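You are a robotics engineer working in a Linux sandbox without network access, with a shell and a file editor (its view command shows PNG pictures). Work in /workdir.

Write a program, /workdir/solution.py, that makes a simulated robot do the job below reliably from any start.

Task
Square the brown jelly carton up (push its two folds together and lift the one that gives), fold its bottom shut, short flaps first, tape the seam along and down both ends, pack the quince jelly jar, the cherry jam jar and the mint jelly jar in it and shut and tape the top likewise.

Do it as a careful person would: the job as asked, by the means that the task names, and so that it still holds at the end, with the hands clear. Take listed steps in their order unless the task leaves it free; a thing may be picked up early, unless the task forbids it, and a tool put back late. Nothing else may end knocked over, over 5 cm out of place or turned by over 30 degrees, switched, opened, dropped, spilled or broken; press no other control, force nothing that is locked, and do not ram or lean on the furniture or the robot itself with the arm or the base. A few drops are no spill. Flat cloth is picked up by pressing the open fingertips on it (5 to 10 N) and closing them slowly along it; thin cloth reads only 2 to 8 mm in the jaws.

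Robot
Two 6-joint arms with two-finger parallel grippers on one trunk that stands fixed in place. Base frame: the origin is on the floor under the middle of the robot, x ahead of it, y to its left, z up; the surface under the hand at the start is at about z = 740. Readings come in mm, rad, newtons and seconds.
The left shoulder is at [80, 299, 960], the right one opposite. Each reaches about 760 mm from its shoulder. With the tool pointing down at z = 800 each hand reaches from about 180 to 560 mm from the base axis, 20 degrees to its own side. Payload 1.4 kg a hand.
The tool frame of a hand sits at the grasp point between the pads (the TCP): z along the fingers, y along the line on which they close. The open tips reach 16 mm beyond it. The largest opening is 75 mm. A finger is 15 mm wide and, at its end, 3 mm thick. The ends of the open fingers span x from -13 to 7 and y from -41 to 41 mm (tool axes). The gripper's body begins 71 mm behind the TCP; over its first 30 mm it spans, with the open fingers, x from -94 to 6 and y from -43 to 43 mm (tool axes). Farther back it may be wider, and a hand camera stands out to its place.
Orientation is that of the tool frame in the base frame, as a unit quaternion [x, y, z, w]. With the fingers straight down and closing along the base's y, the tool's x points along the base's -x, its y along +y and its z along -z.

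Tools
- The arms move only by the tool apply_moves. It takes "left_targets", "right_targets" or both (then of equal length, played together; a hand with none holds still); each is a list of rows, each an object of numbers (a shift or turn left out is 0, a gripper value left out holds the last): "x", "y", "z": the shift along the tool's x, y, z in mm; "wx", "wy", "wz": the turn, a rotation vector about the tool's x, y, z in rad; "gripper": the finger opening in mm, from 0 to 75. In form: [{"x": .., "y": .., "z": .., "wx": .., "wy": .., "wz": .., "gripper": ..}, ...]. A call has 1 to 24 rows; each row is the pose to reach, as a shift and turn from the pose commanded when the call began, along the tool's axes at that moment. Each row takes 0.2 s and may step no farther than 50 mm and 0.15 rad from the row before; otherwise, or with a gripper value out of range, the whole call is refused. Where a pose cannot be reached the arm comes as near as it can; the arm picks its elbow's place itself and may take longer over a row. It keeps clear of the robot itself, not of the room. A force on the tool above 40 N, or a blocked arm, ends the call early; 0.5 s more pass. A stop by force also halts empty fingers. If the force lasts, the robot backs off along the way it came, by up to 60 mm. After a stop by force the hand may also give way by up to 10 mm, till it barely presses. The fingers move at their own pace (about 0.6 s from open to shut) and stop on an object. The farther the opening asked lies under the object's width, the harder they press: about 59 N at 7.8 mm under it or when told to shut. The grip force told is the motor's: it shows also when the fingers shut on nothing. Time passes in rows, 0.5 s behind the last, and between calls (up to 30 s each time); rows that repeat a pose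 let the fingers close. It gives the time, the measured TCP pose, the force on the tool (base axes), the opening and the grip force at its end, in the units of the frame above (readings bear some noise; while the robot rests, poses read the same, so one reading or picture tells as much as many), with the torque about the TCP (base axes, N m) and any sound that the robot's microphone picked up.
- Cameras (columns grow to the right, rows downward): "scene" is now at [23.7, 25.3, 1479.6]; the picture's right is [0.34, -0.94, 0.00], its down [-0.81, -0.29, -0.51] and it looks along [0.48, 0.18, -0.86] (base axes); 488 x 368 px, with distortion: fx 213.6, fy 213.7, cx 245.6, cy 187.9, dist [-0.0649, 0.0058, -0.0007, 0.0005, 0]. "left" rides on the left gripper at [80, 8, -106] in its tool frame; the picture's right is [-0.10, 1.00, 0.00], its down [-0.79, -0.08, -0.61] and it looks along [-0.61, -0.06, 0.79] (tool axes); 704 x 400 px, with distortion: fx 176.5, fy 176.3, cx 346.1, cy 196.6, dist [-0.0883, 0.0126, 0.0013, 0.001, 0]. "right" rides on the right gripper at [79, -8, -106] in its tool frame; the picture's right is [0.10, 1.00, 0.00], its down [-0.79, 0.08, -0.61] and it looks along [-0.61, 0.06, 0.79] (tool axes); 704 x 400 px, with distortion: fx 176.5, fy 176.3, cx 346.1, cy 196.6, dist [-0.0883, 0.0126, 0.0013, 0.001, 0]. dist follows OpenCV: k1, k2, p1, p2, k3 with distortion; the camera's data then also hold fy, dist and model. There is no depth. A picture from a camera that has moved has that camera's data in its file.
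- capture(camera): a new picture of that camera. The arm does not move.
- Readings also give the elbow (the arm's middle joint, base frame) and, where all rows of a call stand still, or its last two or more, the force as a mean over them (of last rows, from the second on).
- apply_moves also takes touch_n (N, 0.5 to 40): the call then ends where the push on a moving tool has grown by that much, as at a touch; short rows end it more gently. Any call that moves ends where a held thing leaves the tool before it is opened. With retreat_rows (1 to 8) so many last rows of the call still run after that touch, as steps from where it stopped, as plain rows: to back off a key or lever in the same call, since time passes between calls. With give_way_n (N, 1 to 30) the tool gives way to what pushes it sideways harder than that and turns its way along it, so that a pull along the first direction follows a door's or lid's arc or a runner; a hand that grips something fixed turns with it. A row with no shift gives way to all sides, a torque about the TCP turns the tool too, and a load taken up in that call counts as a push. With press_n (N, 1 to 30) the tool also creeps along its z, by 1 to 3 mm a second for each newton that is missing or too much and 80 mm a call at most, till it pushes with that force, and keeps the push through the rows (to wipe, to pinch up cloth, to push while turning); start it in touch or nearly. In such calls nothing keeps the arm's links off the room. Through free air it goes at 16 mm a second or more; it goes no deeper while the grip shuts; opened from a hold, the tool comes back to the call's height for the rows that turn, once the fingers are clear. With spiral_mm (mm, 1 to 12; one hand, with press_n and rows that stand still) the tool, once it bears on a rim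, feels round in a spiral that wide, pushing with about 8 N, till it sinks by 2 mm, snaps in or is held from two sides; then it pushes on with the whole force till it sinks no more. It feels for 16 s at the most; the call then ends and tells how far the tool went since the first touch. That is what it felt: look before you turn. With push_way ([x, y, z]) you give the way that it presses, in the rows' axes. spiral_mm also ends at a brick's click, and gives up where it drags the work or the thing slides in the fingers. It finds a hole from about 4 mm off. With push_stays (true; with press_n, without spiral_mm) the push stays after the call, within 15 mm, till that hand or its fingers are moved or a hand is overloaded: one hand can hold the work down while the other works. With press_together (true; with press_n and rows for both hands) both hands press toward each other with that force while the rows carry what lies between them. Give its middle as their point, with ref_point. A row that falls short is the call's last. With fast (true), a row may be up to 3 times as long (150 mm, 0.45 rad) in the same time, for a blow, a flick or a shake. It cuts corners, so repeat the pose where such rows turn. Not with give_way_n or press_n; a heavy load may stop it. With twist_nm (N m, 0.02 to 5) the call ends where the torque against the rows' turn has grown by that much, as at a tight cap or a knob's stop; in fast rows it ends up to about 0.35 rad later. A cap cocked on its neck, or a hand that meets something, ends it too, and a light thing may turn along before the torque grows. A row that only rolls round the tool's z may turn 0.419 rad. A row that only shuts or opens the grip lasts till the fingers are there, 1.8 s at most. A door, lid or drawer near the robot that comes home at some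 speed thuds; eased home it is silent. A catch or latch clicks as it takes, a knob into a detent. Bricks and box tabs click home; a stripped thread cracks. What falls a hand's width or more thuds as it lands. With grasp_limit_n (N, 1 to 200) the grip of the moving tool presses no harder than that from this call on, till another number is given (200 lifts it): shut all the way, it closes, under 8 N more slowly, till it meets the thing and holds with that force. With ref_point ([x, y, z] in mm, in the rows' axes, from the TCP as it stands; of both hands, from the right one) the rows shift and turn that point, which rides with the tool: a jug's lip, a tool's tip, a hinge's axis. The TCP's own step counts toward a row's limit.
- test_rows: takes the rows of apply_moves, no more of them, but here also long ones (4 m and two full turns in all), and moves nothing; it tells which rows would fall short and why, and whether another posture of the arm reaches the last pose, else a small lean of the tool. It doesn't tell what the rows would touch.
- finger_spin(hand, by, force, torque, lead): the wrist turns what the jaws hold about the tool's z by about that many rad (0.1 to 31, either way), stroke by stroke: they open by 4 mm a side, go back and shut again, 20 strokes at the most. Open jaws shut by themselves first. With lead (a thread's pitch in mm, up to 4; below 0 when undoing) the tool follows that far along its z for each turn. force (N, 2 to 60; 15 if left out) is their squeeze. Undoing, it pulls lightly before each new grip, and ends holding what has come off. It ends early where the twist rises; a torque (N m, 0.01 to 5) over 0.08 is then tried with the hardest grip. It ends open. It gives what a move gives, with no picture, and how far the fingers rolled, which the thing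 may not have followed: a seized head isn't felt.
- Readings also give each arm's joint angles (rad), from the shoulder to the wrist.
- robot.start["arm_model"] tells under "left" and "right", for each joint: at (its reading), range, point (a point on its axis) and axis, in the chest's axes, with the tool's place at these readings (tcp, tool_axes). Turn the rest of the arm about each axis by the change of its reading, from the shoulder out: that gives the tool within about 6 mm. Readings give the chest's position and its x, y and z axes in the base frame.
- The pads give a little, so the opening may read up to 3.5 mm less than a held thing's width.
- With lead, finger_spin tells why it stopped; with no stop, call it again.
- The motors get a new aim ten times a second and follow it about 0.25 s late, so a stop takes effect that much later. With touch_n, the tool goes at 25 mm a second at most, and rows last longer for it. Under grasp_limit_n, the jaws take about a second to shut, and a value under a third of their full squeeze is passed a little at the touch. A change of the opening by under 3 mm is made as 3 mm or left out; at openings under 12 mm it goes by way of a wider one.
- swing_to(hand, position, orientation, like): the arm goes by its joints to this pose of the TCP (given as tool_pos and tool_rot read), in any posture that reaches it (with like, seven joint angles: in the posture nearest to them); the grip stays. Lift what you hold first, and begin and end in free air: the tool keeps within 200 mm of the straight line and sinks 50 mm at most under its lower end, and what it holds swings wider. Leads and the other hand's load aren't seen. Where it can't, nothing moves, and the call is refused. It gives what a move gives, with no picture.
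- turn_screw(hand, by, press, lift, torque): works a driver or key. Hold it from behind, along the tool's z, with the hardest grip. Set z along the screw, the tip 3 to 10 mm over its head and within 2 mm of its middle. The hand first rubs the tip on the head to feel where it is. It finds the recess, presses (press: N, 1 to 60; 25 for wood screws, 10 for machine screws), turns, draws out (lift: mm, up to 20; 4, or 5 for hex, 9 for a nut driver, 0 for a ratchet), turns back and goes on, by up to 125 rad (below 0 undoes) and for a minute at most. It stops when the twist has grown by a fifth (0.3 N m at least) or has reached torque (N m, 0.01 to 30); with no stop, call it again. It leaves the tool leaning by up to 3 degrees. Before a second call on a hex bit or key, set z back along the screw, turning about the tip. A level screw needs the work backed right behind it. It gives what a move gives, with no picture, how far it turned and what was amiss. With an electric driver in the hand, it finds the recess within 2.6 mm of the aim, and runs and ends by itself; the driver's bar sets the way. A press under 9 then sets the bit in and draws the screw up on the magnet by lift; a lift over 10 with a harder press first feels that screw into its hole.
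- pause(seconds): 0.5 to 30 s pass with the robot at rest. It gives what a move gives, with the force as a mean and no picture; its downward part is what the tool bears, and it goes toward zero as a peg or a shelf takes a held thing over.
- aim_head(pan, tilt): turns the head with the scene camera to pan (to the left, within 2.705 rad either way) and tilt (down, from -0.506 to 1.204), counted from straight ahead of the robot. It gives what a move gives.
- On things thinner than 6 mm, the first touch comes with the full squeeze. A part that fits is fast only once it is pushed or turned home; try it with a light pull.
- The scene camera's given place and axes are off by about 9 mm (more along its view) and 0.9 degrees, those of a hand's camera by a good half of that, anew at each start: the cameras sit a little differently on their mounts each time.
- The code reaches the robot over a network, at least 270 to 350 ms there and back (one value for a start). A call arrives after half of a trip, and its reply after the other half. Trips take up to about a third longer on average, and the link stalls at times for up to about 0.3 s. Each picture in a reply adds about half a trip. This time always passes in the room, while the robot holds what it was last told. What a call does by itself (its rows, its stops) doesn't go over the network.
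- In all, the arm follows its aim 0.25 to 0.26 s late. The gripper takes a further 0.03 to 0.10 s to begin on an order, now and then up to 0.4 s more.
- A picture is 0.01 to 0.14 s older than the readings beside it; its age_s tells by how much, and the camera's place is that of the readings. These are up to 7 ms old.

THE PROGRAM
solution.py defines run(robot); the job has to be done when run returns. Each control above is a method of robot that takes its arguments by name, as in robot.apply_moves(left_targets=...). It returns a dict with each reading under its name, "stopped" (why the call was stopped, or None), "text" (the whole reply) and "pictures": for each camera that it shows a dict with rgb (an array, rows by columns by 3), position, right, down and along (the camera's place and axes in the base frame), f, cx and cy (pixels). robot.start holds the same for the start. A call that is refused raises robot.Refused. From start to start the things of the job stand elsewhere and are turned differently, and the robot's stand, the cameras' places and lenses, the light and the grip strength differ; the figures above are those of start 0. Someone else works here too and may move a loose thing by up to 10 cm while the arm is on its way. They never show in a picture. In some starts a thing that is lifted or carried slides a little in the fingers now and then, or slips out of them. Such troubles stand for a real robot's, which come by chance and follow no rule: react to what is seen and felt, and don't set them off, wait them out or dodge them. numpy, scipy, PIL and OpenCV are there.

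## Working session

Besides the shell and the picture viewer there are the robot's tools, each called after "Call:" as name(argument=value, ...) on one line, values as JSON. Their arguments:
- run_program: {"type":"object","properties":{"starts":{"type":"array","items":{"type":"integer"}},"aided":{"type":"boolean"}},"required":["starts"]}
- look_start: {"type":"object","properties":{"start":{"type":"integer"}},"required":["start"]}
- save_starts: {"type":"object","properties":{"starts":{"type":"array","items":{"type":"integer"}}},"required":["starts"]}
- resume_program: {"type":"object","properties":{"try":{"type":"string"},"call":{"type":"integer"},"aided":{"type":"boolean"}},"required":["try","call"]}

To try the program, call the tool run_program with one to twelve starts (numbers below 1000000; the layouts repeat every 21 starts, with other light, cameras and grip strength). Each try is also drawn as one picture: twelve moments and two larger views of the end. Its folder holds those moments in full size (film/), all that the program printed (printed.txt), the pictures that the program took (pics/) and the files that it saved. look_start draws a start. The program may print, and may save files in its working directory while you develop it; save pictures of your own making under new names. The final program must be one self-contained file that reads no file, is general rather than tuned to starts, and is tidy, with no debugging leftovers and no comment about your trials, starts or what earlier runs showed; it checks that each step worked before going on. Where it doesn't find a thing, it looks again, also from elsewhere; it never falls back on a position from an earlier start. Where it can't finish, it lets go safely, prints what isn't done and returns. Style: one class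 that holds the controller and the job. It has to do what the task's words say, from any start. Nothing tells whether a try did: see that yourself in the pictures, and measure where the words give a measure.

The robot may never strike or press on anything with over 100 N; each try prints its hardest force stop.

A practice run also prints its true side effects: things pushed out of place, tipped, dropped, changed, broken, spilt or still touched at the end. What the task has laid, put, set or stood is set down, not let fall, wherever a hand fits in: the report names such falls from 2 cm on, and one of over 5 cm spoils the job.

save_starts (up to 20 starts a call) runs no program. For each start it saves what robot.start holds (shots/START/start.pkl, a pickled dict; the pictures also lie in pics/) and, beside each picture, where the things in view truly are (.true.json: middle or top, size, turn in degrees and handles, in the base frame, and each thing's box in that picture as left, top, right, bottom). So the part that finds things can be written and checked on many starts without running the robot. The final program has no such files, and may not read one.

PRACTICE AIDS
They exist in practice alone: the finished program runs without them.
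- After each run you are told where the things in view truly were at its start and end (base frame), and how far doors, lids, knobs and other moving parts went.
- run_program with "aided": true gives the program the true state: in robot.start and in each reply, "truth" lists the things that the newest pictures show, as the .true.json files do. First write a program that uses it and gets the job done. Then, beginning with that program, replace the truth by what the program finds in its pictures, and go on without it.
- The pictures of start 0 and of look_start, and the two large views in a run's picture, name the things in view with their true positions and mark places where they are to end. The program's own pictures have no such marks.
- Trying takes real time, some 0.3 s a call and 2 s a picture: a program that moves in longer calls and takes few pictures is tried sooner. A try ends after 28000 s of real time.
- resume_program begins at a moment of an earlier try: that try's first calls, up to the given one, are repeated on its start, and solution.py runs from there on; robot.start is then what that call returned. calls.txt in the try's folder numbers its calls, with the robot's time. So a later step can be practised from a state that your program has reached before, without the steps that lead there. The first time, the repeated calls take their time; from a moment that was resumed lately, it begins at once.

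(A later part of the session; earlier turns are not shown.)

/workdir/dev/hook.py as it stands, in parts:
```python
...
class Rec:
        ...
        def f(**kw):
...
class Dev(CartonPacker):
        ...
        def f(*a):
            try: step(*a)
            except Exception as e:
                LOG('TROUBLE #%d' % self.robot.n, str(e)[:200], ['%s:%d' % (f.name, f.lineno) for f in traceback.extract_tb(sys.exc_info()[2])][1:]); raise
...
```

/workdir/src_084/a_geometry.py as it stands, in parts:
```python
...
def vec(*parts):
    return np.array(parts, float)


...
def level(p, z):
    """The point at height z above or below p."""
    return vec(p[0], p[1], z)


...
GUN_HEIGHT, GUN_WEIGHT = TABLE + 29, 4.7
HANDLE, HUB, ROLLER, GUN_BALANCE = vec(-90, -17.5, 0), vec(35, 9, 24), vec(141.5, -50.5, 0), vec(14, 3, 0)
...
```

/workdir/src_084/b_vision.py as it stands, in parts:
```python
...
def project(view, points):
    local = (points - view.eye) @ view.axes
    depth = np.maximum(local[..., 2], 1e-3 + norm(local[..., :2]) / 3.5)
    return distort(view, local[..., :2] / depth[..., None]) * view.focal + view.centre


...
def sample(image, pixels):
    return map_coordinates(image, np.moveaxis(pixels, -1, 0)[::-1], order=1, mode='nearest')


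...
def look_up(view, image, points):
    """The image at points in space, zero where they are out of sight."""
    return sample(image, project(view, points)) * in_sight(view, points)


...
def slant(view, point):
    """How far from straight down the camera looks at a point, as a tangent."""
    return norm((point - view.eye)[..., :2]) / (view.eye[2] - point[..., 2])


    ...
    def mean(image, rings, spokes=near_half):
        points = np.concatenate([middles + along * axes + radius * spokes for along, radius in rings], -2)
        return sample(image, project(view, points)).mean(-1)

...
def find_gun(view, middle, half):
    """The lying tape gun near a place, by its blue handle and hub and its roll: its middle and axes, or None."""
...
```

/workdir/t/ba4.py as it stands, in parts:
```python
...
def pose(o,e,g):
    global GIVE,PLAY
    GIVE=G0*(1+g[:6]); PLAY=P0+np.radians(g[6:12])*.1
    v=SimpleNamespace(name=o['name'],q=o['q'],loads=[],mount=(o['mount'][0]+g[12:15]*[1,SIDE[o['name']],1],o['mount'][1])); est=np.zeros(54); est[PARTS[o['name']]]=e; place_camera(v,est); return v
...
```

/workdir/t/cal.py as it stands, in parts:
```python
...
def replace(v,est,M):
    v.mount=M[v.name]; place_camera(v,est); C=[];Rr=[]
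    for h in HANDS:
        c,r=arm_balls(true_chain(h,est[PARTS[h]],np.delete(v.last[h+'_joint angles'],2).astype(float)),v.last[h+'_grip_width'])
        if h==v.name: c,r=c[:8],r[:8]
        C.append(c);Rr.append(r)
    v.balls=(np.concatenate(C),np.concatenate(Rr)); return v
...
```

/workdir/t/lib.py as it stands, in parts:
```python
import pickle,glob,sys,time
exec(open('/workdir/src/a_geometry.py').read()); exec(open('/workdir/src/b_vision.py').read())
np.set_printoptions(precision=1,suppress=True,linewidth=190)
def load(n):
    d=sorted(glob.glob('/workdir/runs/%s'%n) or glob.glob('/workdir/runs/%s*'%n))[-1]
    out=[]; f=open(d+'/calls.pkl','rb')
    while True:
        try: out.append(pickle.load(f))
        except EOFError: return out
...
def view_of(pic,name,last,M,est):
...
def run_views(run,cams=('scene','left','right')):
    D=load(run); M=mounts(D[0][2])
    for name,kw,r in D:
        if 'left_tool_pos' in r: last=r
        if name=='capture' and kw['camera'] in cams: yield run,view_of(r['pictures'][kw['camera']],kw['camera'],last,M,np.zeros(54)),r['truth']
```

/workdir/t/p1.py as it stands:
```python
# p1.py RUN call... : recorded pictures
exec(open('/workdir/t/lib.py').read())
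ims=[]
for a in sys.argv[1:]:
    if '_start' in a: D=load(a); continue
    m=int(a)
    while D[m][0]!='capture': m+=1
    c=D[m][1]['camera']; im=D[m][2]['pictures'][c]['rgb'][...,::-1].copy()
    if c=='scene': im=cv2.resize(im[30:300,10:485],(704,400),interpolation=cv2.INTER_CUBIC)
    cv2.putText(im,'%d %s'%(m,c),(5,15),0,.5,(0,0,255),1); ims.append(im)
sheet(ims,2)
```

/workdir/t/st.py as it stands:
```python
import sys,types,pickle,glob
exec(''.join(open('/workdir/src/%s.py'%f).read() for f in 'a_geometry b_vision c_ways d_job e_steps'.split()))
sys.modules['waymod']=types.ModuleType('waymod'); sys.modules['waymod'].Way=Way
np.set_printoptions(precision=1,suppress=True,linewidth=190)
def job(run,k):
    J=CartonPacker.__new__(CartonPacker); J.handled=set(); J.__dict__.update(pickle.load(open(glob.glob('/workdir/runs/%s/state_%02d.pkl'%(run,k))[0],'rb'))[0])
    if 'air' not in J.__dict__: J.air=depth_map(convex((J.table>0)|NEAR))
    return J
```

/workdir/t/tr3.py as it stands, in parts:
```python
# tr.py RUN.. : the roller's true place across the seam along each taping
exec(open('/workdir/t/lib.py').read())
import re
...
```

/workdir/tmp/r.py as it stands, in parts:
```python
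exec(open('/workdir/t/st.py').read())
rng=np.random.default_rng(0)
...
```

```bash
cd /workdir; grep -h "TROUBLE\|WITHDRAW" runs/084_*/log.txt /dev/null | wc -l; for d in runs/084_*; do echo $d $(grep -c TROUBLE $d/log.txt); grep "TROUBLE\|WITHDRAW" $d/log.txt | cut -c1-170 | head -4; done; echo; sed -n '/^== 15/,$p' runs/084_start125/log.txt | cut -c1-200 | head -40
```

```text
26
runs/084_start117 0
runs/084_start118 2
TROUBLE #75 stopped in row 5 (left hand): the held thing left the tool; the commanded pose is now the measured one ['slide:1556', 'take_stock:1373', 'clear_jars:1481', 's
TROUBLE #378 stopped in row 3 (right hand): the held thing left the tool; the commanded pose is now the measured one ['seal:1971', 'tape:2001', 'take_gun:1931', 'pick:219
runs/084_start125 7
TROUBLE #462 the carton does not follow to its place ['fold_short_flaps:1775', 'drag:1738']
TROUBLE #497 the carton does not follow to its place ['fold_short_flaps:1775', 'drag:1738']
TROUBLE #531 the carton does not follow to its place ['fold_short_flaps:1775', 'drag:1738']
TROUBLE #565 the carton does not follow to its place ['fold_short_flaps:1775', 'drag:1738']
runs/084_start128 0
runs/084_start129 1
TROUBLE #492 the jar is not where it was ['pack:1505', 'take_jar:1406']
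runs/084_start130 0
runs/084_start131 0
runs/084_start132 1
TROUBLE #407 the jar is not where it was ['pack:1505', 'take_jar:1406']
runs/084_start133 8
TROUBLE #93 stopped in row 6 (left hand): the held thing left the tool; the commanded pose is now the measured one ['slide:1556', 'take_stock:1373', 'clear_jars:1481', 's
TROUBLE #308 the tape gun has slid in the fingers ['seal:1971', 'tape:2006', 'gun_shift:2048']
TROUBLE #391 the tape does not hold ['seal:1975', 'check_tape:2065']
TROUBLE #410 the carton has moved ['seal:1968', 'drag:1731', 'approach:1602', 'confirm:1239']
runs/084_start134 0
runs/084_start135 0
runs/084_start137 7
TROUBLE #160 the tape gun is not where it was ['<lambda>:2072', 'carry_gun:1939', 'take_gun:1929']
TROUBLE #168 the tape gun is not where it was ['<lambda>:2072', 'carry_gun:1939', 'take_gun:1929']
TROUBLE #176 the tape gun is not where it was ['<lambda>:2072', 'carry_gun:1939', 'take_gun:1929']
TROUBLE #184 the tape gun is not where it was ['<lambda>:2072', 'carry_gun:1939', 'take_gun:1929']

== 15 fold the top's short flaps call 429 t=878 cpu=25
  #440 measure scene 0.94 upright [383.1  10.   93.4  87.2] | true [372.3   2.1 792.3] 93.0 open 87 tilt 0 ft=-1 rb=89 rt=1
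TROUBLE #462 the carton does not follow to its place ['fold_short_flaps:1775', 'drag:1738']
TROUBLE #497 the carton does not follow to its place ['fold_short_flaps:1775', 'drag:1738']
TROUBLE #531 the carton does not follow to its place ['fold_short_flaps:1775', 'drag:1738']
TROUBLE #565 the carton does not follow to its place ['fold_short_flaps:1775', 'drag:1738']
TROUBLE #600 the carton does not follow to its place ['fold_short_flaps:1775', 'drag:1738']
TROUBLE #634 the carton does not follow to its place ['fold_short_flaps:1775', 'drag:1738']
TROUBLE #668 the carton does not follow to its place ['fold_short_flaps:1775', 'drag:1738']
== END call 671 t=1411
```

```bash
cd /workdir; sed -n '/^== 10/,$p' runs/084_start133/log.txt | cut -c1-170 | head -90; echo; sed -n '/^== 5/,$p' runs/084_start137/log.txt | cut -c1-170 | head -20
```

```text
== 10 shut and tape the bottom call 269 t=516 cpu=19
    #270 l [ 332.   26. 1023.] lag [-0.  3.  0.] true [403.9   4.5 866.4] 95.1 open 87 tilt 0 fb=-1 ft=1 rb=93 bb=-1 lb=93
    #272 l [331.  -5. 970.] lag [-1.  1.  1.] true [403.9   4.5 866.4] 95.1 open 87 tilt 0 fb=-1 ft=1 rb=93 bb=-1 lb=93
    #273 l [331.  -5. 970.] lag [-0.  2. -1.] true [402.9   4.3 866.8] 95.3 open 88 tilt 0 fb=3 ft=1 rb=93 bb=-1 lb=93
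    #274 l [391. -59. 970.] lag [1. 2. 3.] true [428.   10.5 868.8] 152.7 open 87 tilt 1 fb=2 ft=1 rb=93 bb=-1 lb=93
    #275 l [ 365.  -41. 1023.] lag [ 1.  0. -2.] true [427.7   8.4 866.4] 152.7 open 87 tilt 0 fb=1 ft=1 rb=93 bb=-1 lb=93
    #276 l [ 280.  430. 1000.] lag [ 4.  1. -0.] true [427.2   8.5 866.2] 152.7 open 87 tilt 0 fb=1 ft=1 bb=-1 lb=93
  #277 measure scene 0.86 stilted [431.7   4.6 152.3  91.5] | true [427.2   8.5 866.2] 152.7 open 87 tilt 0 fb=1 ft=1 bb=-1 lb=93
    #278 l [450. 141. 977.] lag [2. 2. 1.] true [427.7   8.4 866.4] 152.7 open 87 tilt 0 fb=1 ft=1 rb=93 bb=-1 lb=93
    #279 r [339. -99. 977.] lag [ 3. -1. -0.] true [427.7   8.4 866.4] 152.7 open 87 tilt 0 fb=1 ft=1 rb=93 bb=-1 lb=93
    #281 l [435. 112. 977.] lag [ 1.  0. -1.] r [353. -71. 977.] lag [-1. -3. -3.] true [427.7   8.4 866.4] 152.7 open 87 tilt 0 fb=1 ft=1 rb=93 bb=-1 lb=93
    #282 l [431. 105. 977.] lag [ 1.  2. -1.] r [357. -64. 977.] lag [-2. -3. -2.] true [427.7   8.4 866.4] 152.7 open 87 tilt 0 fb=1 ft=1 rb=93 bb=-1 lb=93
    #283 l [428.  98. 978.] lag [-5. -1. -3.] r [361. -57. 978.] lag [2. 0. 6.] true [426.1   8.4 866.4] 153.8 open 87 tilt 0 fb=8 ft=1 rb=93 bb=7 lb=93
    #284 l [425.  92. 977.] lag [-4. -0. -2.] r [364. -50. 977.] lag [-3. -3. -6.] true [426.4   8.4 866.4] 153.9 open 87 tilt 0 fb=13 ft=1 rb=93 bb=13 lb=93
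    #285 l [420.  83. 975.] lag [-1.  4.  0.] r [369. -41. 975.] lag [-1. -1. -5.] true [426.2   8.2 866.4] 154.0 open 87 tilt 0 fb=25 ft=1 rb=93 bb=19 lb=93
    #286 l [416.  74. 970.] lag [-2.  2. -0.] r [374. -32. 970.] lag [-2. -3. -4.] true [426.2   8.2 866.4] 154.0 open 87 tilt 0 fb=37 ft=1 rb=93 bb=35 lb=93
    #287 l [412.  66. 963.] lag [-2.  0. -2.] r [378. -24. 963.] lag [-2. -2. -4.] true [426.2   8.4 866.4] 153.8 open 87 tilt 0 fb=52 ft=1 rb=93 bb=53 lb=93
    #288 l [409.  59. 954.] lag [-2.  0. -3.] r [381. -18. 954.] lag [-1. -2. -6.] true [426.4   8.4 866.4] 153.9 open 87 tilt 0 fb=68 ft=1 rb=93 bb=67 lb=93
    #289 l [407.  55. 944.] lag [-16.  -6. -11.] r [384. -13. 944.] lag [-3.  1. -5.] true [427.    9.6 866.4] 153.9 open 87 tilt 0 fb=81 rb=93 bb=90 bt=1 lb=93
    #290 l [406.  52. 935.] lag [-1. -1.  0.] r [385. -10. 935.] lag [-0.  1. -2.] true [427.    9.6 866.4] 153.9 open 87 tilt 0 fb=90 rb=93 bb=90 bt=1 lb=93
    #291 l [405.  51. 930.] lag [4. 0. 5.] r [385. -10. 930.] lag [ 1. -0.  3.] true [427.    9.6 866.4] 153.9 open 87 tilt 0 fb=90 rb=93 bb=90 bt=1 lb=93
    #292 l [384.  40. 936.] lag [ 1.  1. -1.] true [427.    9.6 866.4] 153.9 open 87 tilt 0 fb=90 rb=93 bb=90 bt=1 lb=93
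    #293 r [ 326. -124. 1035.] lag [-1. -1. -6.] true [427.    9.6 866.4] 153.9 open 87 tilt 0 fb=90 rb=93 bb=90 bt=1 lb=93
    #294 l [386.  36. 940.] lag [ 4. -1. -2.] true [426.7   9.4 866.4] 153.8 open 87 tilt 0 fb=90 rb=93 bb=90 bt=1 lb=93
  flaps [96. 88.] true [426.7   9.4 866.4] 153.8 open 87 tilt 0 fb=90 rb=93 bb=90 bt=1 lb=93
    #297 r [ 465. -583.  860.] lag [-2.  1.  0.] true [426.7   9.4 866.4] 153.8 open 87 tilt 0 fb=90 rb=93 bb=90 bt=1 lb=93
  #299 pick right [ 479.  -567.6  764. ] z [0.24, 0.24, -0.94] | mint[ 240 -518  776] blue[ 501 -518  769]y45
    #300 r [ 466. -580.  813.] lag [-0.  0.  4.] true [426.5   9.5 866.3] 153.8 open 87 tilt 0 fb=90 rb=93 bb=90 bt=1 lb=93
    #301 r [ 466. -580.  813.] lag [-1.  1. -0.] true [426.5   9.5 866.3] 153.8 open 87 tilt 0 fb=90 rb=93 bb=90 bt=1 lb=93
    #302 r [ 479. -568.  764.] lag [ 0. -1.  3.] true [426.5   9.5 866.3] 153.8 open 87 tilt 0 fb=90 rb=93 bb=90 bt=1 lb=93
    #303 r [ 479. -568.  764.] lag [ 0. -1.  3.] true [426.5   9.5 866.3] 153.8 open 87 tilt 0 fb=90 rb=93 bb=90 bt=1 lb=93
    #304 r [ 479. -568.  799.] lag [-1.  0. -4.] true [426.5   9.5 866.3] 153.8 open 87 tilt 0 fb=90 rb=93 bb=90 bt=1 lb=93
    width 21.8
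    #306 r [ 625.  -91. 1064.] lag [ 1.  1. -3.] true [426.5   9.5 866.3] 153.8 open 87 tilt 0 fb=90 rb=93 bb=90 bt=1 lb=93
  hub_shift [ 7.6  1.2 -5.1]
TROUBLE #308 the tape gun has slid in the fingers ['seal:1971', 'tape:2006', 'gun_shift:2048']
    #310 l [386.  36. 940.] lag [ 6. -3. 11.] r [ 625.  -91. 1064.] lag [ 1.  1. -2.] true [427.8   7.5 866.3] 153.4 open 87 tilt 0 fb=78 rb=93 bb=73 lb=93
    #311 l [ 376.   57. 1064.] lag [ 0. -1. -0.] true [423.9  10.  866.3] 151.8 open 87 tilt 0 fb=53 rb=93 bb=53 lb=93
    #312 l [ 280.  430. 1000.] lag [ 4. -2. -1.] true [423.9  10.  866.3] 151.8 open 87 tilt 0 fb=53 rb=93 bb=53 lb=93
    #314 r [ 479. -568.  799.] lag [ 1. -2.  7.] true [423.7  10.5 866.2] 151.8 open 87 tilt 0 bb=53 lb=93
  #314 release right [ 479.  -567.6  764. ] width 21.8
    #315 r [ 479. -568.  778.] lag [-0. -1.  6.] true [423.7  10.5 866.2] 151.8 open 87 tilt 0 bb=53 lb=93
    #316 r [ 479. -568.  764.] lag [ 1. -1.  4.] true [423.7  10.5 866.2] 151.8 open 87 tilt 0 bb=53 lb=93
    #317 r [ 479. -568.  764.] lag [ 0. -1.  4.] true [423.7  10.5 866.2] 151.8 open 87 tilt 0 bb=53 lb=93
    #318 r [ 463. -583.  860.] lag [ 2.  3. -3.] true [423.7  10.5 866.2] 151.8 open 87 tilt 0 bb=53 lb=93
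    #319 r [ 280. -430. 1000.] lag [ 2. -2. -1.] true [423.6   9.9 866.3] 151.7 open 87 tilt 0 fb=53 bb=53 lb=93
  #320 measure scene 0.88 stilted [427.7   7.4 151.1  92.8] | true [423.6   9.9 866.3] 151.7 open 87 tilt 0 fb=53 bb=53 lb=93
  #320 gun [ 510. -516.  769.] 45 1 | blue[ 507 -514  769]y45
  flaps [52. 54.] true [423.6   9.9 866.3] 151.7 open 87 tilt 0 fb=53 bb=53 lb=93
    #321 l [423.  95. 994.] lag [ 2.  2. -2.] true [424.    9.9 866.3] 151.8 open 87 tilt 0 fb=53 rb=93 bb=53 lb=93
    #322 r [359. -48. 994.] lag [ 1. -1. -2.] true [424.    9.9 866.3] 151.8 open 87 tilt 0 fb=53 rb=93 bb=53 lb=93
    #324 l [413.  76. 971.] lag [-2.  1. -1.] r [369. -29. 972.] lag [-1. -2.  2.] true [424.    9.9 866.3] 151.8 open 87 tilt 0 fb=53 rb=93 bb=53 lb=93
    #325 l [412.  73. 968.] lag [0. 3. 2.] r [371. -26. 969.] lag [-2. -2.  1.] true [424.    9.9 866.3] 151.8 open 87 tilt 0 fb=53 rb=93 bb=53 lb=93
    #326 l [412.  73. 968.] lag [0. 3. 2.] r [371. -26. 969.] lag [-2. -2.  1.] true [424.    9.9 866.3] 151.8 open 87 tilt 0 fb=53 rb=93 bb=53 lb=93
    #327 l [412.  73. 968.] lag [0. 3. 2.] r [371. -26. 969.] lag [-2. -2.  1.] true [424.    9.9 866.3] 151.8 open 87 tilt 0 fb=53 rb=93 bb=53 lb=93
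    #328 l [412.  73. 968.] lag [0. 3. 2.] r [371. -26. 969.] lag [-2. -2.  1.] true [424.    9.9 866.3] 151.8 open 87 tilt 0 fb=53 rb=93 bb=53 lb=93
    #329 l [412.  73. 968.] lag [0. 3. 2.] r [371. -26. 969.] lag [-2. -2.  1.] true [424.    9.9 866.3] 151.8 open 87 tilt 0 fb=53 rb=93 bb=53 lb=93
    #330 l [409.  69. 963.] lag [-45. -14. -26.] r [374. -21. 963.] lag [ -5.  -1. -17.] true [418.2   8.8 866.3] 152.7 open 89 tilt 0 fb=69 ft=1 rb=93 bb=87 bt=1 lb=93
    #331 l [406.  62. 954.] lag [-12.   1. -15.] r [377. -14. 954.] lag [ -6.  -3. -14.] true [419.2  10.  866.3] 152.8 open 89 tilt 0 fb=79 rb=93 bb=82 bt=2 lb=93
    #332 l [404.  58. 944.] lag [-4.  3. -6.] r [380.  -9. 944.] lag [-6. -0. -8.] true [419.2   9.9 866.3] 152.8 open 89 tilt 0 fb=85 rb=93 bb=83 bt=2 lb=93
    #333 l [403.  55. 935.] lag [0. 0. 1.] r [381.  -7. 935.] lag [-1.  0. -1.] true [418.7   9.9 866.3] 152.8 open 89 tilt 0 fb=90 rb=93 bb=88 bt=2 lb=93
    #334 l [402.  54. 930.] lag [ 3. -2.  6.] r [382.  -6. 930.] lag [1. 1. 3.] true [418.7   9.9 866.3] 152.8 open 89 tilt 0 fb=90 rb=93 bb=90 bt=2 lb=93
    #335 l [380.  41. 937.] lag [ 3.  0. -2.] true [418.7   9.9 866.3] 152.8 open 89 tilt 0 fb=90 rb=93 bb=90 bt=2 lb=94
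    #336 r [ 319. -120. 1034.] lag [-1.  1. -3.] true [418.7   9.9 866.3] 152.8 open 89 tilt 0 fb=90 rb=93 bb=90 bt=2 lb=94
    #337 l [382.  37. 941.] lag [ 3.  0. -2.] true [418.5   9.8 866.3] 152.8 open 89 tilt 0 fb=90 rb=93 bb=90 bt=2 lb=94
  flaps [96. 98.] true [418.3   9.9 866.3] 152.9 open 89 tilt 0 fb=90 rb=93 bb=90 bt=1 lb=94
    #340 r [ 471. -580.  860.] lag [-1.  1.  2.] true [418.3   9.9 866.3] 152.9 open 89 tilt 0 fb=90 rb=93 bb=90 bt=1 lb=94
  #342 pick right [ 483.7 -564.2  764. ] z [0.24, 0.24, -0.94] | mint[ 240 -518  776] blue[ 507 -514  769]y45
    #343 r [ 471. -577.  813.] lag [-2.  0.  2.] true [418.3   9.9 866.3] 152.9 open 89 tilt 0 fb=90 rb=93 bb=90 bt=1 lb=94
    #344 r [ 471. -577.  813.] lag [-1. -0. -0.] true [418.3   9.9 866.3] 152.9 open 89 tilt 0 fb=90 rb=93 bb=90 bt=1 lb=94
    #345 r [ 484. -564.  764.] lag [ 0. -1.  4.] true [418.3   9.8 866.3] 152.9 open 89 tilt 0 fb=90 rb=93 bb=90 bt=1 lb=94
    #346 r [ 484. -564.  764.] lag [0. 1. 3.] true [418.3   9.7 866.3] 152.9 open 89 tilt 0 fb=90 rb=93 bb=90 bt=1 lb=94
    #347 r [ 484. -564.  799.] lag [ 0.  2. -3.] true [418.3   9.5 866.3] 152.9 open 89 tilt 0 fb=90 rb=93 bb=90 bt=1 lb=94
    width 21.8
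    #349 r [ 619.  -92. 1064.] lag [ 1.  1. -1.] true [418.3   9.3 866.3] 152.8 open 89 tilt 0 fb=90 rb=93 bb=90 bt=1 lb=94
  hub_shift [ 1.   0.6 -1.9]
    #352 r [ 614.  -92. 1058.] lag [0. 3. 4.] true [418.3   9.3 866.3] 152.8 open 89 tilt 0 fb=90 rb=93 bb=90 bt=1 lb=94
    #353 r [ 613.  -91. 1056.] lag [-2.  2.  6.] true [418.3   9.3 866.3] 152.8 open 89 tilt 0 fb=90 rb=93 bb=90 bt=1 lb=94
    #354 r [ 603.  -87. 1054.] lag [ 0. -1.  0.] true [418.3   9.3 866.3] 152.8 open 89 tilt 0 fb=90 rb=93 bb=90 bt=1 lb=94
    #355 r [ 596.  -83. 1055.] lag [ 1. -1. -0.] true [418.3   9.3 866.3] 152.8 open 89 tilt 0 fb=90 rb=93 bb=90 bt=1 lb=94
    #357 r [ 569.  -67. 1129.] lag [1. 0. 0.] true [418.3   9.3 866.3] 152.8 open 89 tilt 0 fb=90 rb=93 bb=90 bt=1 lb=94
    #358 r [ 540.  -52. 1130.] lag [ 2. -2.  1.] true [418.3   9.3 866.3] 152.8 open 89 tilt 0 fb=90 rb=93 bb=90 bt=1 lb=94
    #359 r [ 484.  -21. 1125.] lag [ 38. -30. -22.] true [418.3   9.3 866.3] 152.8 open 89 tilt 0 fb=90 rb=93 bb=90 bt=1 lb=94
    #361 l [438.  72. 932.] lag [-2. -0.  6.] true [359.8  41.3 866.3] 148.3 open 87 tilt 0 fb=90 rb=93 bb=90 bt=1 lb=93
    #365 r [ 211.  127. 1075.] lag [ 0. -2.  2.] true [356.1  44.8 866.3] 146.2 open 87 tilt 0 fb=90 rb=93 bb=90 bt=1 lb=93
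    #366 r [ 190.  136. 1073.] lag [-0. -2.  4.] true [356.1  44.8 866.3] 146.2 open 87 tilt 0 fb=90 rb=93 bb=90 bt=1 lb=93
    #367 r [ 191.  136. 1041.] lag [ 1.  1. 27.] true [356.1  44.8 866.3] 146.2 open 87 tilt 0 fb=90 rb=93 bb=90 bt=1 lb=93
    #368 r [ 195.  128. 1035.] lag [ 6. -3. 28.] true [356.1  44.8 866.3] 146.2 open 87 tilt 0 fb=90 rb=93 bb=90 bt=1 lb=93
    #369 l [438.  72. 932.] lag [-4.  1.  6.] true [356.1  44.8 866.3] 146.2 open 87 tilt 0 fb=90 rb=93 bb=90 bt=1 lb=93
    #370 r [ 229.  111. 1025.] lag [ 36. -30.  47.] true [356.1  44.8 866.3] 146.2 open 87 tilt 0 fb=90 rb=93 bb=90 bt=1 lb=93

== 5 lay the tape gun ready call 156 t=288 cpu=15
TROUBLE #160 the tape gun is not where it was ['<lambda>:2072', 'carry_gun:1939', 'take_gun:1929']
TROUBLE #168 the tape gun is not where it was ['<lambda>:2072', 'carry_gun:1939', 'take_gun:1929']
TROUBLE #176 the tape gun is not where it was ['<lambda>:2072', 'carry_gun:1939', 'take_gun:1929']
TROUBLE #184 the tape gun is not where it was ['<lambda>:2072', 'carry_gun:1939', 'take_gun:1929']
TROUBLE #192 the tape gun is not where it was ['<lambda>:2072', 'carry_gun:1939', 'take_gun:1929']
TROUBLE #200 the tape gun is not where it was ['<lambda>:2072', 'carry_gun:1939', 'take_gun:1929']
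TROUBLE #208 the tape gun is not where it was ['<lambda>:2072', 'carry_gun:1939', 'take_gun:1929']
== END call 211 t=356
```

```bash
cd /workdir; python3 t/tr3.py 084 083_start97 083_start104 2>&1 | cut -c1-200; sed -n '/hub_shift \[ 1.   0.6/,$p' runs/084_start133/log.txt | grep -v "^    #" | cut -c1-170 | head -20
```

```text
start117 ? 
start117 stil -137^-45 -130^-41 -123^14 -124^28(c-186,165 t-4) -99^25(c-155,165 t-2) -54^16 0^13
start118 stil -129^-42 -124^-36 -115^13 -118^26(c-186,160 t-7) -93^28(c-155,165 t-5) -53^17 -1^13
start118 upri -125^-42 -119^-38 -114^11 -114^25(c-182,159 t-7) -90^25(c-152,162 t-4) -51^17 3^13
start125 ? 
start128 stil -149^-52 -140^-51 -132^2 -135^20(c-185,162 t1) -110^18(c-154,162 t3) -63^13 -5^13
start128 upri -143^-52 -136^-47 -131^8 -132^21(c-182,163 t0) -107^23(c-152,166 t2) -55^13 1^13
start129 stil -144^-46 -134^-45 -128^8 -129^20(c-184,160 t-2) -102^23(c-152,165 t0) -56^13 -1^13
start129 upri -141^-49 -129^-46 -124^6 -127^20(c-182,160 t-2) -100^22(c-150,164 t0) -55^14 0^13
start130 stil -152^-55 -144^-51 -137^7 -139^18(c-180,163 t4) -113^20(c-149,166 t6) -62^10 -6^12
start130 upri -148^-55 -140^-54 -134^1 -137^15(c-179,159 t4) -110^17(c-147,163 t6) -60^11 -6^13
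start131 stil -145^-50 -136^-49 -131^4 -132^19(c-182,161 t1) -106^19(c-151,163 t3) -60^13 -4^13
start131 upri -144^-52 -136^-47 -129^6 -130^17(c-180,159 t0) -105^20(c-150,164 t3) -56^12 -3^12
start132 stil -147^-48 -137^-46 -132^9 -134^22(c-186,163 t-0) -108^23(c-154,166 t2) -59^13 -3^13
start132 upri -144^-51 -132^-48 -129^5 -130^18(c-182,159 t-0) -104^22(c-150,165 t2) -56^12 -2^13
start133 stil -150^-51 -142^-48 -135^6 -137^20(c-185,162 t1) -112^20(c-155,164 t3) -125^-7 -123^-12
start134 ? 
start134 stil -137^-45 -128^-44 -122^12 -122^23(c-181,161 t-3) -97^23(c-151,163 t-1) -50^14 4^13
start135 stil -157^-56 -147^-55 -143^4 -145^20(c-182,166 t6) -118^17(c-152,164 t7) -67^10 -12^13
start135 upri -155^-60 -150^-53 -143^3 -145^15(c-183,160 t5) -118^17(c-152,163 t7) -68^11 -12^13
start97 stil -126^-44 -121^-37 -111^65 -114^43(c-196,169 t-13) -116^-51(c-164,90 t1) -102^8 -65^13
start104 stil -134^-43 -126^-37 -121^41 -117^29(c-196,157 t-12) -111^-8(c-161,134 t0) -111^-3 -113^-1
  hub_shift [ 1.   0.6 -1.9]
   !! #371 apply_moves None ['heard: snap, rip']
   !! #375 apply_moves None ['heard: snap']
  #377 release right [ 477.  -567.7  764. ] width 21.8
  #383 measure scene 0.91 stilted [363.   42.  145.7  91.9] | true [356.   45.4 866.2] 146.4 open 87 tilt 0 fb=90 bb=90 bt=1 lb=93
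  taped 0.75
  taped 0.0
  taped 1.0
TROUBLE #391 the tape does not hold ['seal:1975', 'check_tape:2065']
  #407 gun [ 497. -523.  769.] 47 1 | blue[ 499 -520  769]y46
  flaps [78. 86.] true [356.   45.4 866.2] 146.4 open 87 tilt 0 fb=90 bb=90 bt=1 lb=93
  #410 measure scene 0.93 stilted [330.4  66.  142.7  92.1] | true [323.8  68.6 866.3] 142.9 open 87 tilt 0 fb=90 rb=93 bb=90 bt=1 lb=93
TROUBLE #410 the carton has moved ['seal:1968', 'drag:1731', 'approach:1602', 'confirm:1239']
  flaps [90. 80.] true [321.8  69.3 866.2] 142.7 open 87 tilt 0 fb=90 rb=93 bb=90 bt=1 lb=93
  #417 measure scene 0.81 stilted [304.4  98.5 143.5  92.1] | true [297.5 101.1 866.3] 143.9 open 87 tilt 0 fb=90 rb=93 bb=90 bt=1 lb=93
TROUBLE #417 the carton has moved ['seal:1968', 'drag:1731', 'approach:1602', 'confirm:1239']
  flaps [68. 78.] true [297.6 101.3 866.2] 143.9 open 87 tilt 0 fb=90 rb=93 bb=90 bt=1 lb=93
  #424 measure scene 0.66 stilted [306.9 130.5 156.3  92. ] | true [293.8 129.2 878.5] 154.7 open 87 tilt 7 fb=90 rb=93 bb=90 bt=1 lb=93
TROUBLE #424 the carton has moved ['seal:1968', 'drag:1731', 'approach:1602', 'confirm:1239']
  #429 measure scene 0.88 stilted [307.1 110.7 144.5  92. ] | true [300.6 113.  866.3] 145.0 open 87 tilt 0 fb=90 rb=93 bb=90 bt=1 lb=93
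```

```bash
cd /workdir; python3 t/p1.py 084_start137 156 158 160; grep -n "def find_gun" -B32 -A48 src/b_vision.py; grep -v "^    #" runs/084_start137/log.txt | sed -n 1,30p | cut -c1-170
```

```text
265-    return (lid + body - ends - mean(coloured, product((-25, -5, 15, 30), (-32, 32)), side)) / 2
266-
267-
268-def find_lying_jar(views, panels, places):
269-    """The lying jar that fits the views best near one of the places, if any; it is sure if seen from two sides."""
270-    shown = np.array([in_sight(view, places, 10) & (slant(view, places) < 1.4)
271-                      & (hits(panels, view.eye, places - view.eye).min(1) > 1) for view in views])
272-    patches = places[:, None] + 15 * heading(np.arange(0, 360, 45))
273-    coloured = [sample(np.max(view.jar_colours[:2], 0), project(view, patches)).mean(1) for view in views]
274-    likely = np.argsort(-(coloured * shown).sum(0) / np.maximum(shown.sum(0), 1))[:150]
275-    axes = heading(np.arange(0, 360, 20))
276-    fits = np.array([lying_jar_fit(view, places[likely, None], axes) for view in views])
277-    weights = shown[:, likely, None]
278-    means = (fits * weights).sum(0) / (weights.sum(0) + 0.5)
279-    k, turned = np.unravel_index(means.argmax(), means.shape)
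280-    place, views = places[likely[k]], [view for view, shows in zip(views, shown[:, likely[k]]) if shows]
281-    if means.max() < 0.2:
282-        return None
283-    pose, score = climb(lambda pose: np.mean([lying_jar_fit(view, level(pose, place[2]), heading(pose[2])) for view in views]),
284-                        np.r_[place[:2], bearing(axes[turned])], vec(3, 3, 5))
285-    rays = unit(place - vec(*[view.eye for view in views]))
286-    jar = SimpleNamespace(at=level(pose, place[2]), axis=heading(pose[2]), sure=norm(rays[:, None] - rays).max() > 0.35)
287-    return jar if score > 0.45 else None
288-
289-
290-def lid_rise(finds):
291-    """How far above a standing jar's lid the rays to its finds meet. Too alike, they give a lying jar's height."""
292-    places, slopes = vec(*[jar.at for jar in finds]), vec(*[(jar.eye - jar.at) / (jar.eye - jar.at)[2] for jar in finds])
293-    slopes -= slopes.mean(0)
294-    return (-np.sum(places * slopes) - 45 * 0.07) / (np.sum(slopes ** 2) + 0.07)
295-
296-
297:def find_gun(view, middle, half):
298-    """The lying tape gun near a place, by its blue handle and hub and its roll: its middle and axes, or None."""
299-    blue, orange = ramp(-view.warm, 0.1, 0.25), ramp(view.warm, 0.3, 0.45)
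300-    patch = plan_view(NONE, 80, 5, 0).reshape(-1, 3)
301-    bar, hub, ring = patch[np.abs(patch[:, 1]) <= 35], patch[norm(patch) < 35], patch[np.abs(norm(patch) - 44) < 7]
302-    weight = np.clip(np.minimum(1.4 - np.abs(bar[:, 1]) / 18, 5 - np.abs(bar[:, 0]) / 14), -0.5, 1)
303-    weight /= weight.clip(0).sum()
304-
305-    def score(pose):
306-        handle, R = level(pose, GUN_HEIGHT), turn(UP, pose[2])
307-        top = level(handle + R @ (HUB - HANDLE), GUN_HEIGHT + HUB[2])
308-        return (look_up(view, blue, handle + bar @ R.T) @ weight + 0.6 * look_up(view, blue, top + hub).mean()
309-                + 0.4 * look_up(view, orange - blue, top + ring).mean()) / 2
310-
311-    grid = plan_view(middle, half, 6, GUN_HEIGHT)
312-    mask = (sample(blue, project(view, grid)) > 0.5) & in_picture(view, project(view, grid))
313-    _, labels, stats, _ = cv2.connectedComponentsWithStats(mask.astype(np.uint8))
314-    spots = [grid[labels == k].mean(0)[:2] for k in np.argsort(-stats[:, 4])[:6] if k and stats[k, 4] > 20]
315-    guesses = [np.r_[spot, yaw] for spot in spots for yaw in range(0, 360, 15)]
316-    if not guesses:
317-        return None
318-    pose, fit = climb(score, max(guesses, key=score), vec(6, 6, 3))
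319-    axes = turn(UP, pose[2])
320-    at = level(pose, GUN_HEIGHT) - axes @ HANDLE
321-    return (at, axes) if fit > 0.58 and slant(view, at) < 1.45 else None
322-
323-
324-def hub_shift(view, at, axes):
325-    """How far the held gun's hub is from where it should be, along the gun's axes."""
326-    spokes = heading(np.arange(0, 360, 10)) @ axes.T
327-    hub = at + axes @ HUB
328-    spokes = spokes[in_picture(view, project(view, hub + 40 * spokes), 8)]
329-
330-    def score(shift, gap):
331-        inner, outer = (sample(view.warm, project(view, hub + axes @ shift + (36 + g) * spokes)) for g in (-gap, gap))
332-        return np.mean(np.tanh(outer / 0.3) - np.tanh(inner / 0.3))
333-
334-    shift = NONE
335-    for gap in (9, 4, 1.5):
336-        shift, fit = climb(lambda shift: score(shift, gap), shift, np.full(3, gap / 3))
337-    return shift if fit > 0.8 else np.full(3, np.inf)
338-
339-
340-def taped(view, middle, along, across, span):
341-    """The share of a stretch on the carton's face that differs in colour from the card on both sides of it."""
342-    points = middle + np.linspace(*span, 12)[:, None, None] * along + vec(-44, -8, 8, 44)[:, None] * across
343-    points = points[in_sight(view, points).all(1)]
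344-    if len(points) < 6:
345-        return np.nan
== 0 find the carton call 0 t=0 cpu=1
  #6 measure scene 0.89 lying [ 487.3 -234.9 -151.6    2. ] | true [ 502.6 -254.   757.6] -152.2 open 2 tilt 7 
== 1 calibrate call 6 t=6 cpu=1
  #32 measure scene 0.98 lying [ 492.7 -241.9 -151.8    2. ] | true [ 503.1 -254.1  751. ] -152.4 open 2 tilt 2 
== 2 find the jars and the tape gun call 58 t=106 cpu=4
  #59 gun [ 307. -519.  769.] -35 1 | blue[ 306 -527  769]y-35
  #67 jars quin[502.1   5. ] cher[677.8  -5.8] mint[395.8 -88.2] | quin[514  -2 776] cher[689 -18 776] mint[401 -95 776] blue[ 306 -527  769]y-35
  site [ 20. -20.   0.]
== 3 find a place for the tape gun call 67 t=120 cpu=5
== 4 make room call 68 t=120 cpu=6
  #68 measure scene 0.98 lying [ 496.5 -243.5 -151.6    2. ] | true [ 503.1 -254.1  745.7] -152.3 open 2 tilt 2 
  #68 jars quin[502.1   5.1] cher[680.9  -9.8] mint[395.9 -88.2] | quin[514  -2 776] cher[689 -18 776] mint[401 -95 776] blue[ 306 -527  769]y-35
  #72 pick right [391.2 -86.4 785. ] z [0.0, 0.0, -1.0] | quin[514  -2 776] cher[689 -18 776] mint[401 -95 776]
    width 53.2
  #78 release right [ 240. -360.  785.] width 53.2
  #86 pick left [503.8   7.7 792. ] z [0.48, -0.32, -0.82] | quin[514  -2 776] cher[689 -18 776] mint[ 244 -369  776] blue[ 306 -527  769]y-35
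    width 52.8
  #92 release left [640. 320. 792.] width 52.8
  #99 pick right [680.9  -9.8 796.6] z [0.77, 0.36, -0.53] | quin[649 306 776] cher[689 -18 776] mint[ 244 -369  776]
    width 49.3
  #105 release right [ 640.  -420.   796.6] width 49.3
  #118 measure scene 0.98 lying [ 443.1  -47.6 -151.4    2. ] | 
  #122 fallen 3 1 [648.9 310.8 767. ] 40 False | quin[649 306 776] cher[ 641 -424  776] mint[ 244 -369  776] blue[ 306 -527  769]y-35
  #125 fallen 4 2 [ 637.8 -409.2  767. ] -40 False | quin[649 306 776] cher[ 641 -424  776] mint[ 244 -369  776] blue[ 306 -527  769]y-35
  #126 fallen 5 2 [ 639.6 -410.   767. ] -40 False | quin[649 306 776] cher[ 641 -424  776] mint[ 244 -369  776] blue[ 306 -527  769]y-35
  #130 fallen 6 2 [ 639.6 -410.   767. ] -40 False | quin[649 306 776] cher[ 641 -424  776] mint[ 244 -369  776] blue[ 306 -527  769]y-35
  #131 fallen 7 2 [ 639.6 -410.   767. ] -40 False | quin[649 306 776] cher[ 641 -424  776] mint[ 244 -369  776] blue[ 306 -527  769]y-35
  #134 fallen 8 2 [ 639.6 -410.   767. ] -40 False | quin[649 306 776] cher[ 641 -424  776] mint[ 244 -369  776] blue[ 306 -527  769]y-35
  #135 fallen 9 2 [ 639.6 -410.   767. ] -40 False | quin[649 306 776] cher[ 641 -424  776] mint[ 244 -369  776] blue[ 306 -527  769]y-35
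  #139 fallen 10 2 [ 639.6 -410.   767. ] -40 False | quin[649 306 776] cher[ 641 -424  776] mint[ 244 -369  776] blue[ 306 -527  769]y-35
```

View /workdir/tmp/m.png

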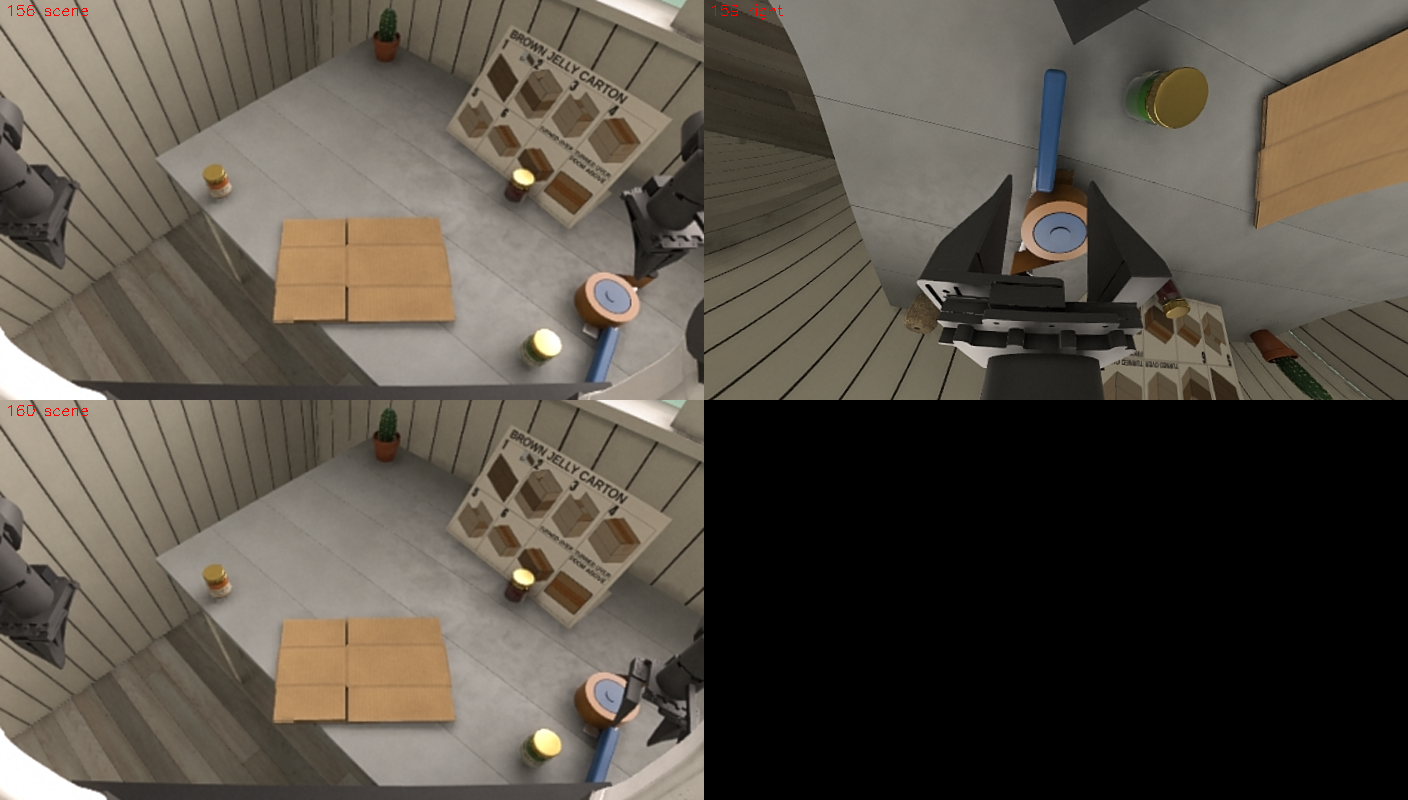

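```bash
cd /workdir; sed -n '/^def make_view/,/^def match_outline/p' src/b_vision.py | head -120; cat > tmp/v.py <<'E'
exec(open('/workdir/t/st.py').read()); _s=open('/workdir/t/lib.py').read(); exec(_s[_s.index('def load'):])
D=load('084_start137'); J=job('084_start137',5); M=dict(J.mounts,cast=J.casts)
src=open('/workdir/src/b_vision.py').read(); f=src[src.index('def find_gun'):src.index('def hub_shift')]
exec(f.replace("    return (at, axes) if","    print('fit',fit,'slant',slant(view,at),at,pose[2]); R=axes; h=level(pose,GUN_HEIGHT); top=level(h+R@(HUB-HANDLE),GUN_HEIGHT+HUB[2]); print('%.2f %.2f %.2f'%(look_up(view, blue, h + bar @ R.T) @ weight, look_up(view, blue, top + hub).mean(),look_up(view, orange - blue, top + ring).mean()), 'warm hub %.2f'%np.median(sample(view.warm,project(view,top+hub))))\n    return (at, axes) if"))
for m in (156,159,160):
    c=D[m][1]['camera']; v=view_of(D[m][2]['pictures'][c],c,D[m-1][2] if 'left_tool_pos' in D[m-1][2] else D[m-2][2],M,J.estimate)
    print(m,c,find_gun(v,vec(240,-490),90 if m>156 else 600) is not None)
E
python3 tmp/v.py
```

```text
def make_view(picture, usual_cast=0):
    """A picture's camera, and its colours as log ratios that are zero on the grey table."""
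    rgb = cv2.GaussianBlur(picture['rgb'].astype(np.float32), (0, 0), 0.6) + 2
    red, green, blue = np.log(rgb).transpose(2, 0, 1)
    warm, lime, light = red - blue, green - (red + blue) / 2, rgb.mean(2)
    grey = (light > 60) & (rgb.max(2) < 245) & (np.abs(warm - usual_cast) < 0.3)
    cast = np.percentile(warm[grey], 25) if grey.any() else usual_cast
    table = grey & (warm <= cast + 0.05)
    tint, shade = (np.median(lime[table]), np.median(light[table])) if table.any() else (0, 128)
    axes = np.column_stack([picture['right'], picture['down'], picture['along']])
    view = SimpleNamespace(
        eye=np.array(picture['position'], float), axes=Rotation.from_matrix(axes).as_matrix(),
        focal=vec(picture['f'], picture.get('fy', picture['f'])), centre=vec(picture['cx'], picture['cy']),
        dist=np.array(picture['dist'], float), light=np.log(light), table_light=float(np.log(shade)), cast=cast,
        warm=(warm - cast).astype(np.float32), lime=(lime - tint).astype(np.float32),
        brown=(rgb[..., 0] * np.exp(-cast) - rgb[..., 2]).astype(np.float32))
    view.jar_colours = jar_colours(view)
    return view


def distort(view, x):
    k1, k2, p1, p2, k3 = view.dist
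    r2, a, b = dot(x, x)[..., None], x[..., :1], x[..., 1:]
    skew = np.concatenate([2 * p1 * a * b + p2 * (r2 + 2 * a * a), p1 * (r2 + 2 * b * b) + 2 * p2 * a * b], -1)
    return x * (1 + r2 * (k1 + r2 * (k2 + r2 * k3))) + skew


def project(view, points):
    local = (points - view.eye) @ view.axes
    depth = np.maximum(local[..., 2], 1e-3 + norm(local[..., :2]) / 3.5)
    return distort(view, local[..., :2] / depth[..., None]) * view.focal + view.centre


def in_picture(view, pixels, border=3):
    return ((pixels > border) & (pixels < np.array(view.light.shape[::-1]) - 1 - border)).all(-1)


def sample(image, pixels):
    return map_coordinates(image, np.moveaxis(pixels, -1, 0)[::-1], order=1, mode='nearest')


def in_sight(view, points, border=3):
    """Whether the points are in the picture and not behind the robot's arms or stand."""
    centres, radii = view.balls
    rays, offsets = unit(points - view.eye), centres - view.eye
    depth = rays @ offsets.T
    hidden = (dot(offsets, offsets) - depth ** 2 < radii ** 2) & (depth > 0)
    hidden &= depth - radii < norm(points - view.eye)[..., None]
    share = np.clip((900 - points[..., 2]) / np.maximum(view.eye[2] - points[..., 2], 1), 0, 1)
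    clear = points[..., 0] + share * (view.eye[0] - points[..., 0]) > 160
    return in_picture(view, project(view, points), border) & clear & ~hidden.any(-1)


def plan_view(middle, half, cell, z):
    """A square grid of points at height z."""
    steps = np.arange(-half, half + cell / 2, cell)
    return level(middle, z) + steps[:, None, None] * EX + steps[None, :, None] * EY


def colour_cast(view):
    """A camera's cast, from a view that shows much of the table."""
    pixels = project(view, plan_view(vec(450, 0), 400, 10, TABLE)[18:62])
    lit = in_picture(view, pixels) & (sample(view.light, pixels) > np.log(60))
    return view.cast + np.percentile(sample(view.warm, pixels[lit]), 25)


def peak(profiles):
    """The place of each row's maximum, between its samples, and its height."""
    rows, k = np.arange(len(profiles)), np.clip(profiles.argmax(1), 1, profiles.shape[1] - 2)
    before, at, after = (profiles[rows, k + d] for d in (-1, 0, 1))
    return k + np.clip((before - after) / np.minimum(2 * (before - 2 * at + after), -1e-6), -1, 1), profiles.max(1)


def rim_points(panels, rim, lift):
    chosen = panels[rim[:, 0].astype(int)]
    normal = unit(cross(chosen[:, 1], chosen[:, 2]))
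    return chosen[:, 0] + (rim[:, None, 1:3] @ chosen[:, 1:])[:, 0] + lift[:, None] * normal


def rim_edges(view, panels, rim):
    """Where rim points appear: lift to the face that shows, point, outward direction in space and in the picture."""
    chosen = panels[rim[:, 0].astype(int)]
    normal = unit(cross(chosen[:, 1], chosen[:, 2]))
    outward = unit((rim[:, None, 3:5] @ chosen[:, 1:])[:, 0])
    tangent = cross(normal, outward)
    beside = unit(cross(rim_points(panels, rim, np.zeros(len(rim))) - view.eye, tangent))
    beside *= np.sign(dot(beside, outward))[:, None]
    lift = 1.5 * np.sign(dot(view.eye - chosen[:, 0], normal))
    points = rim_points(panels, rim, lift)
    pixels = project(view, points)
    across = unit(project(view, points + tangent) - pixels)[:, ::-1] * [1, -1]
    return lift, points, beside, across * np.sign(dot(project(view, points + beside) - pixels, across))[:, None]


def match_outline(view, panels, reach):
fit 0.6014264322551923 slant 0.8179438146750767 [ 307.2 -518.6  769. ] 325.5
0.69 0.86 0.00 warm hub -0.26
156 scene True
fit 0.4268020872200299 slant 0.6013659353017989 [ 302.9 -511.3  769. ] 326.625
0.71 0.12 0.19 warm hub -0.33
159 right False
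fit 0.5349217192390306 slant 0.8176934026759416 [ 317.  -512.9  769. ] 331.5
0.70 0.57 0.06 warm hub -0.23
160 scene False
```

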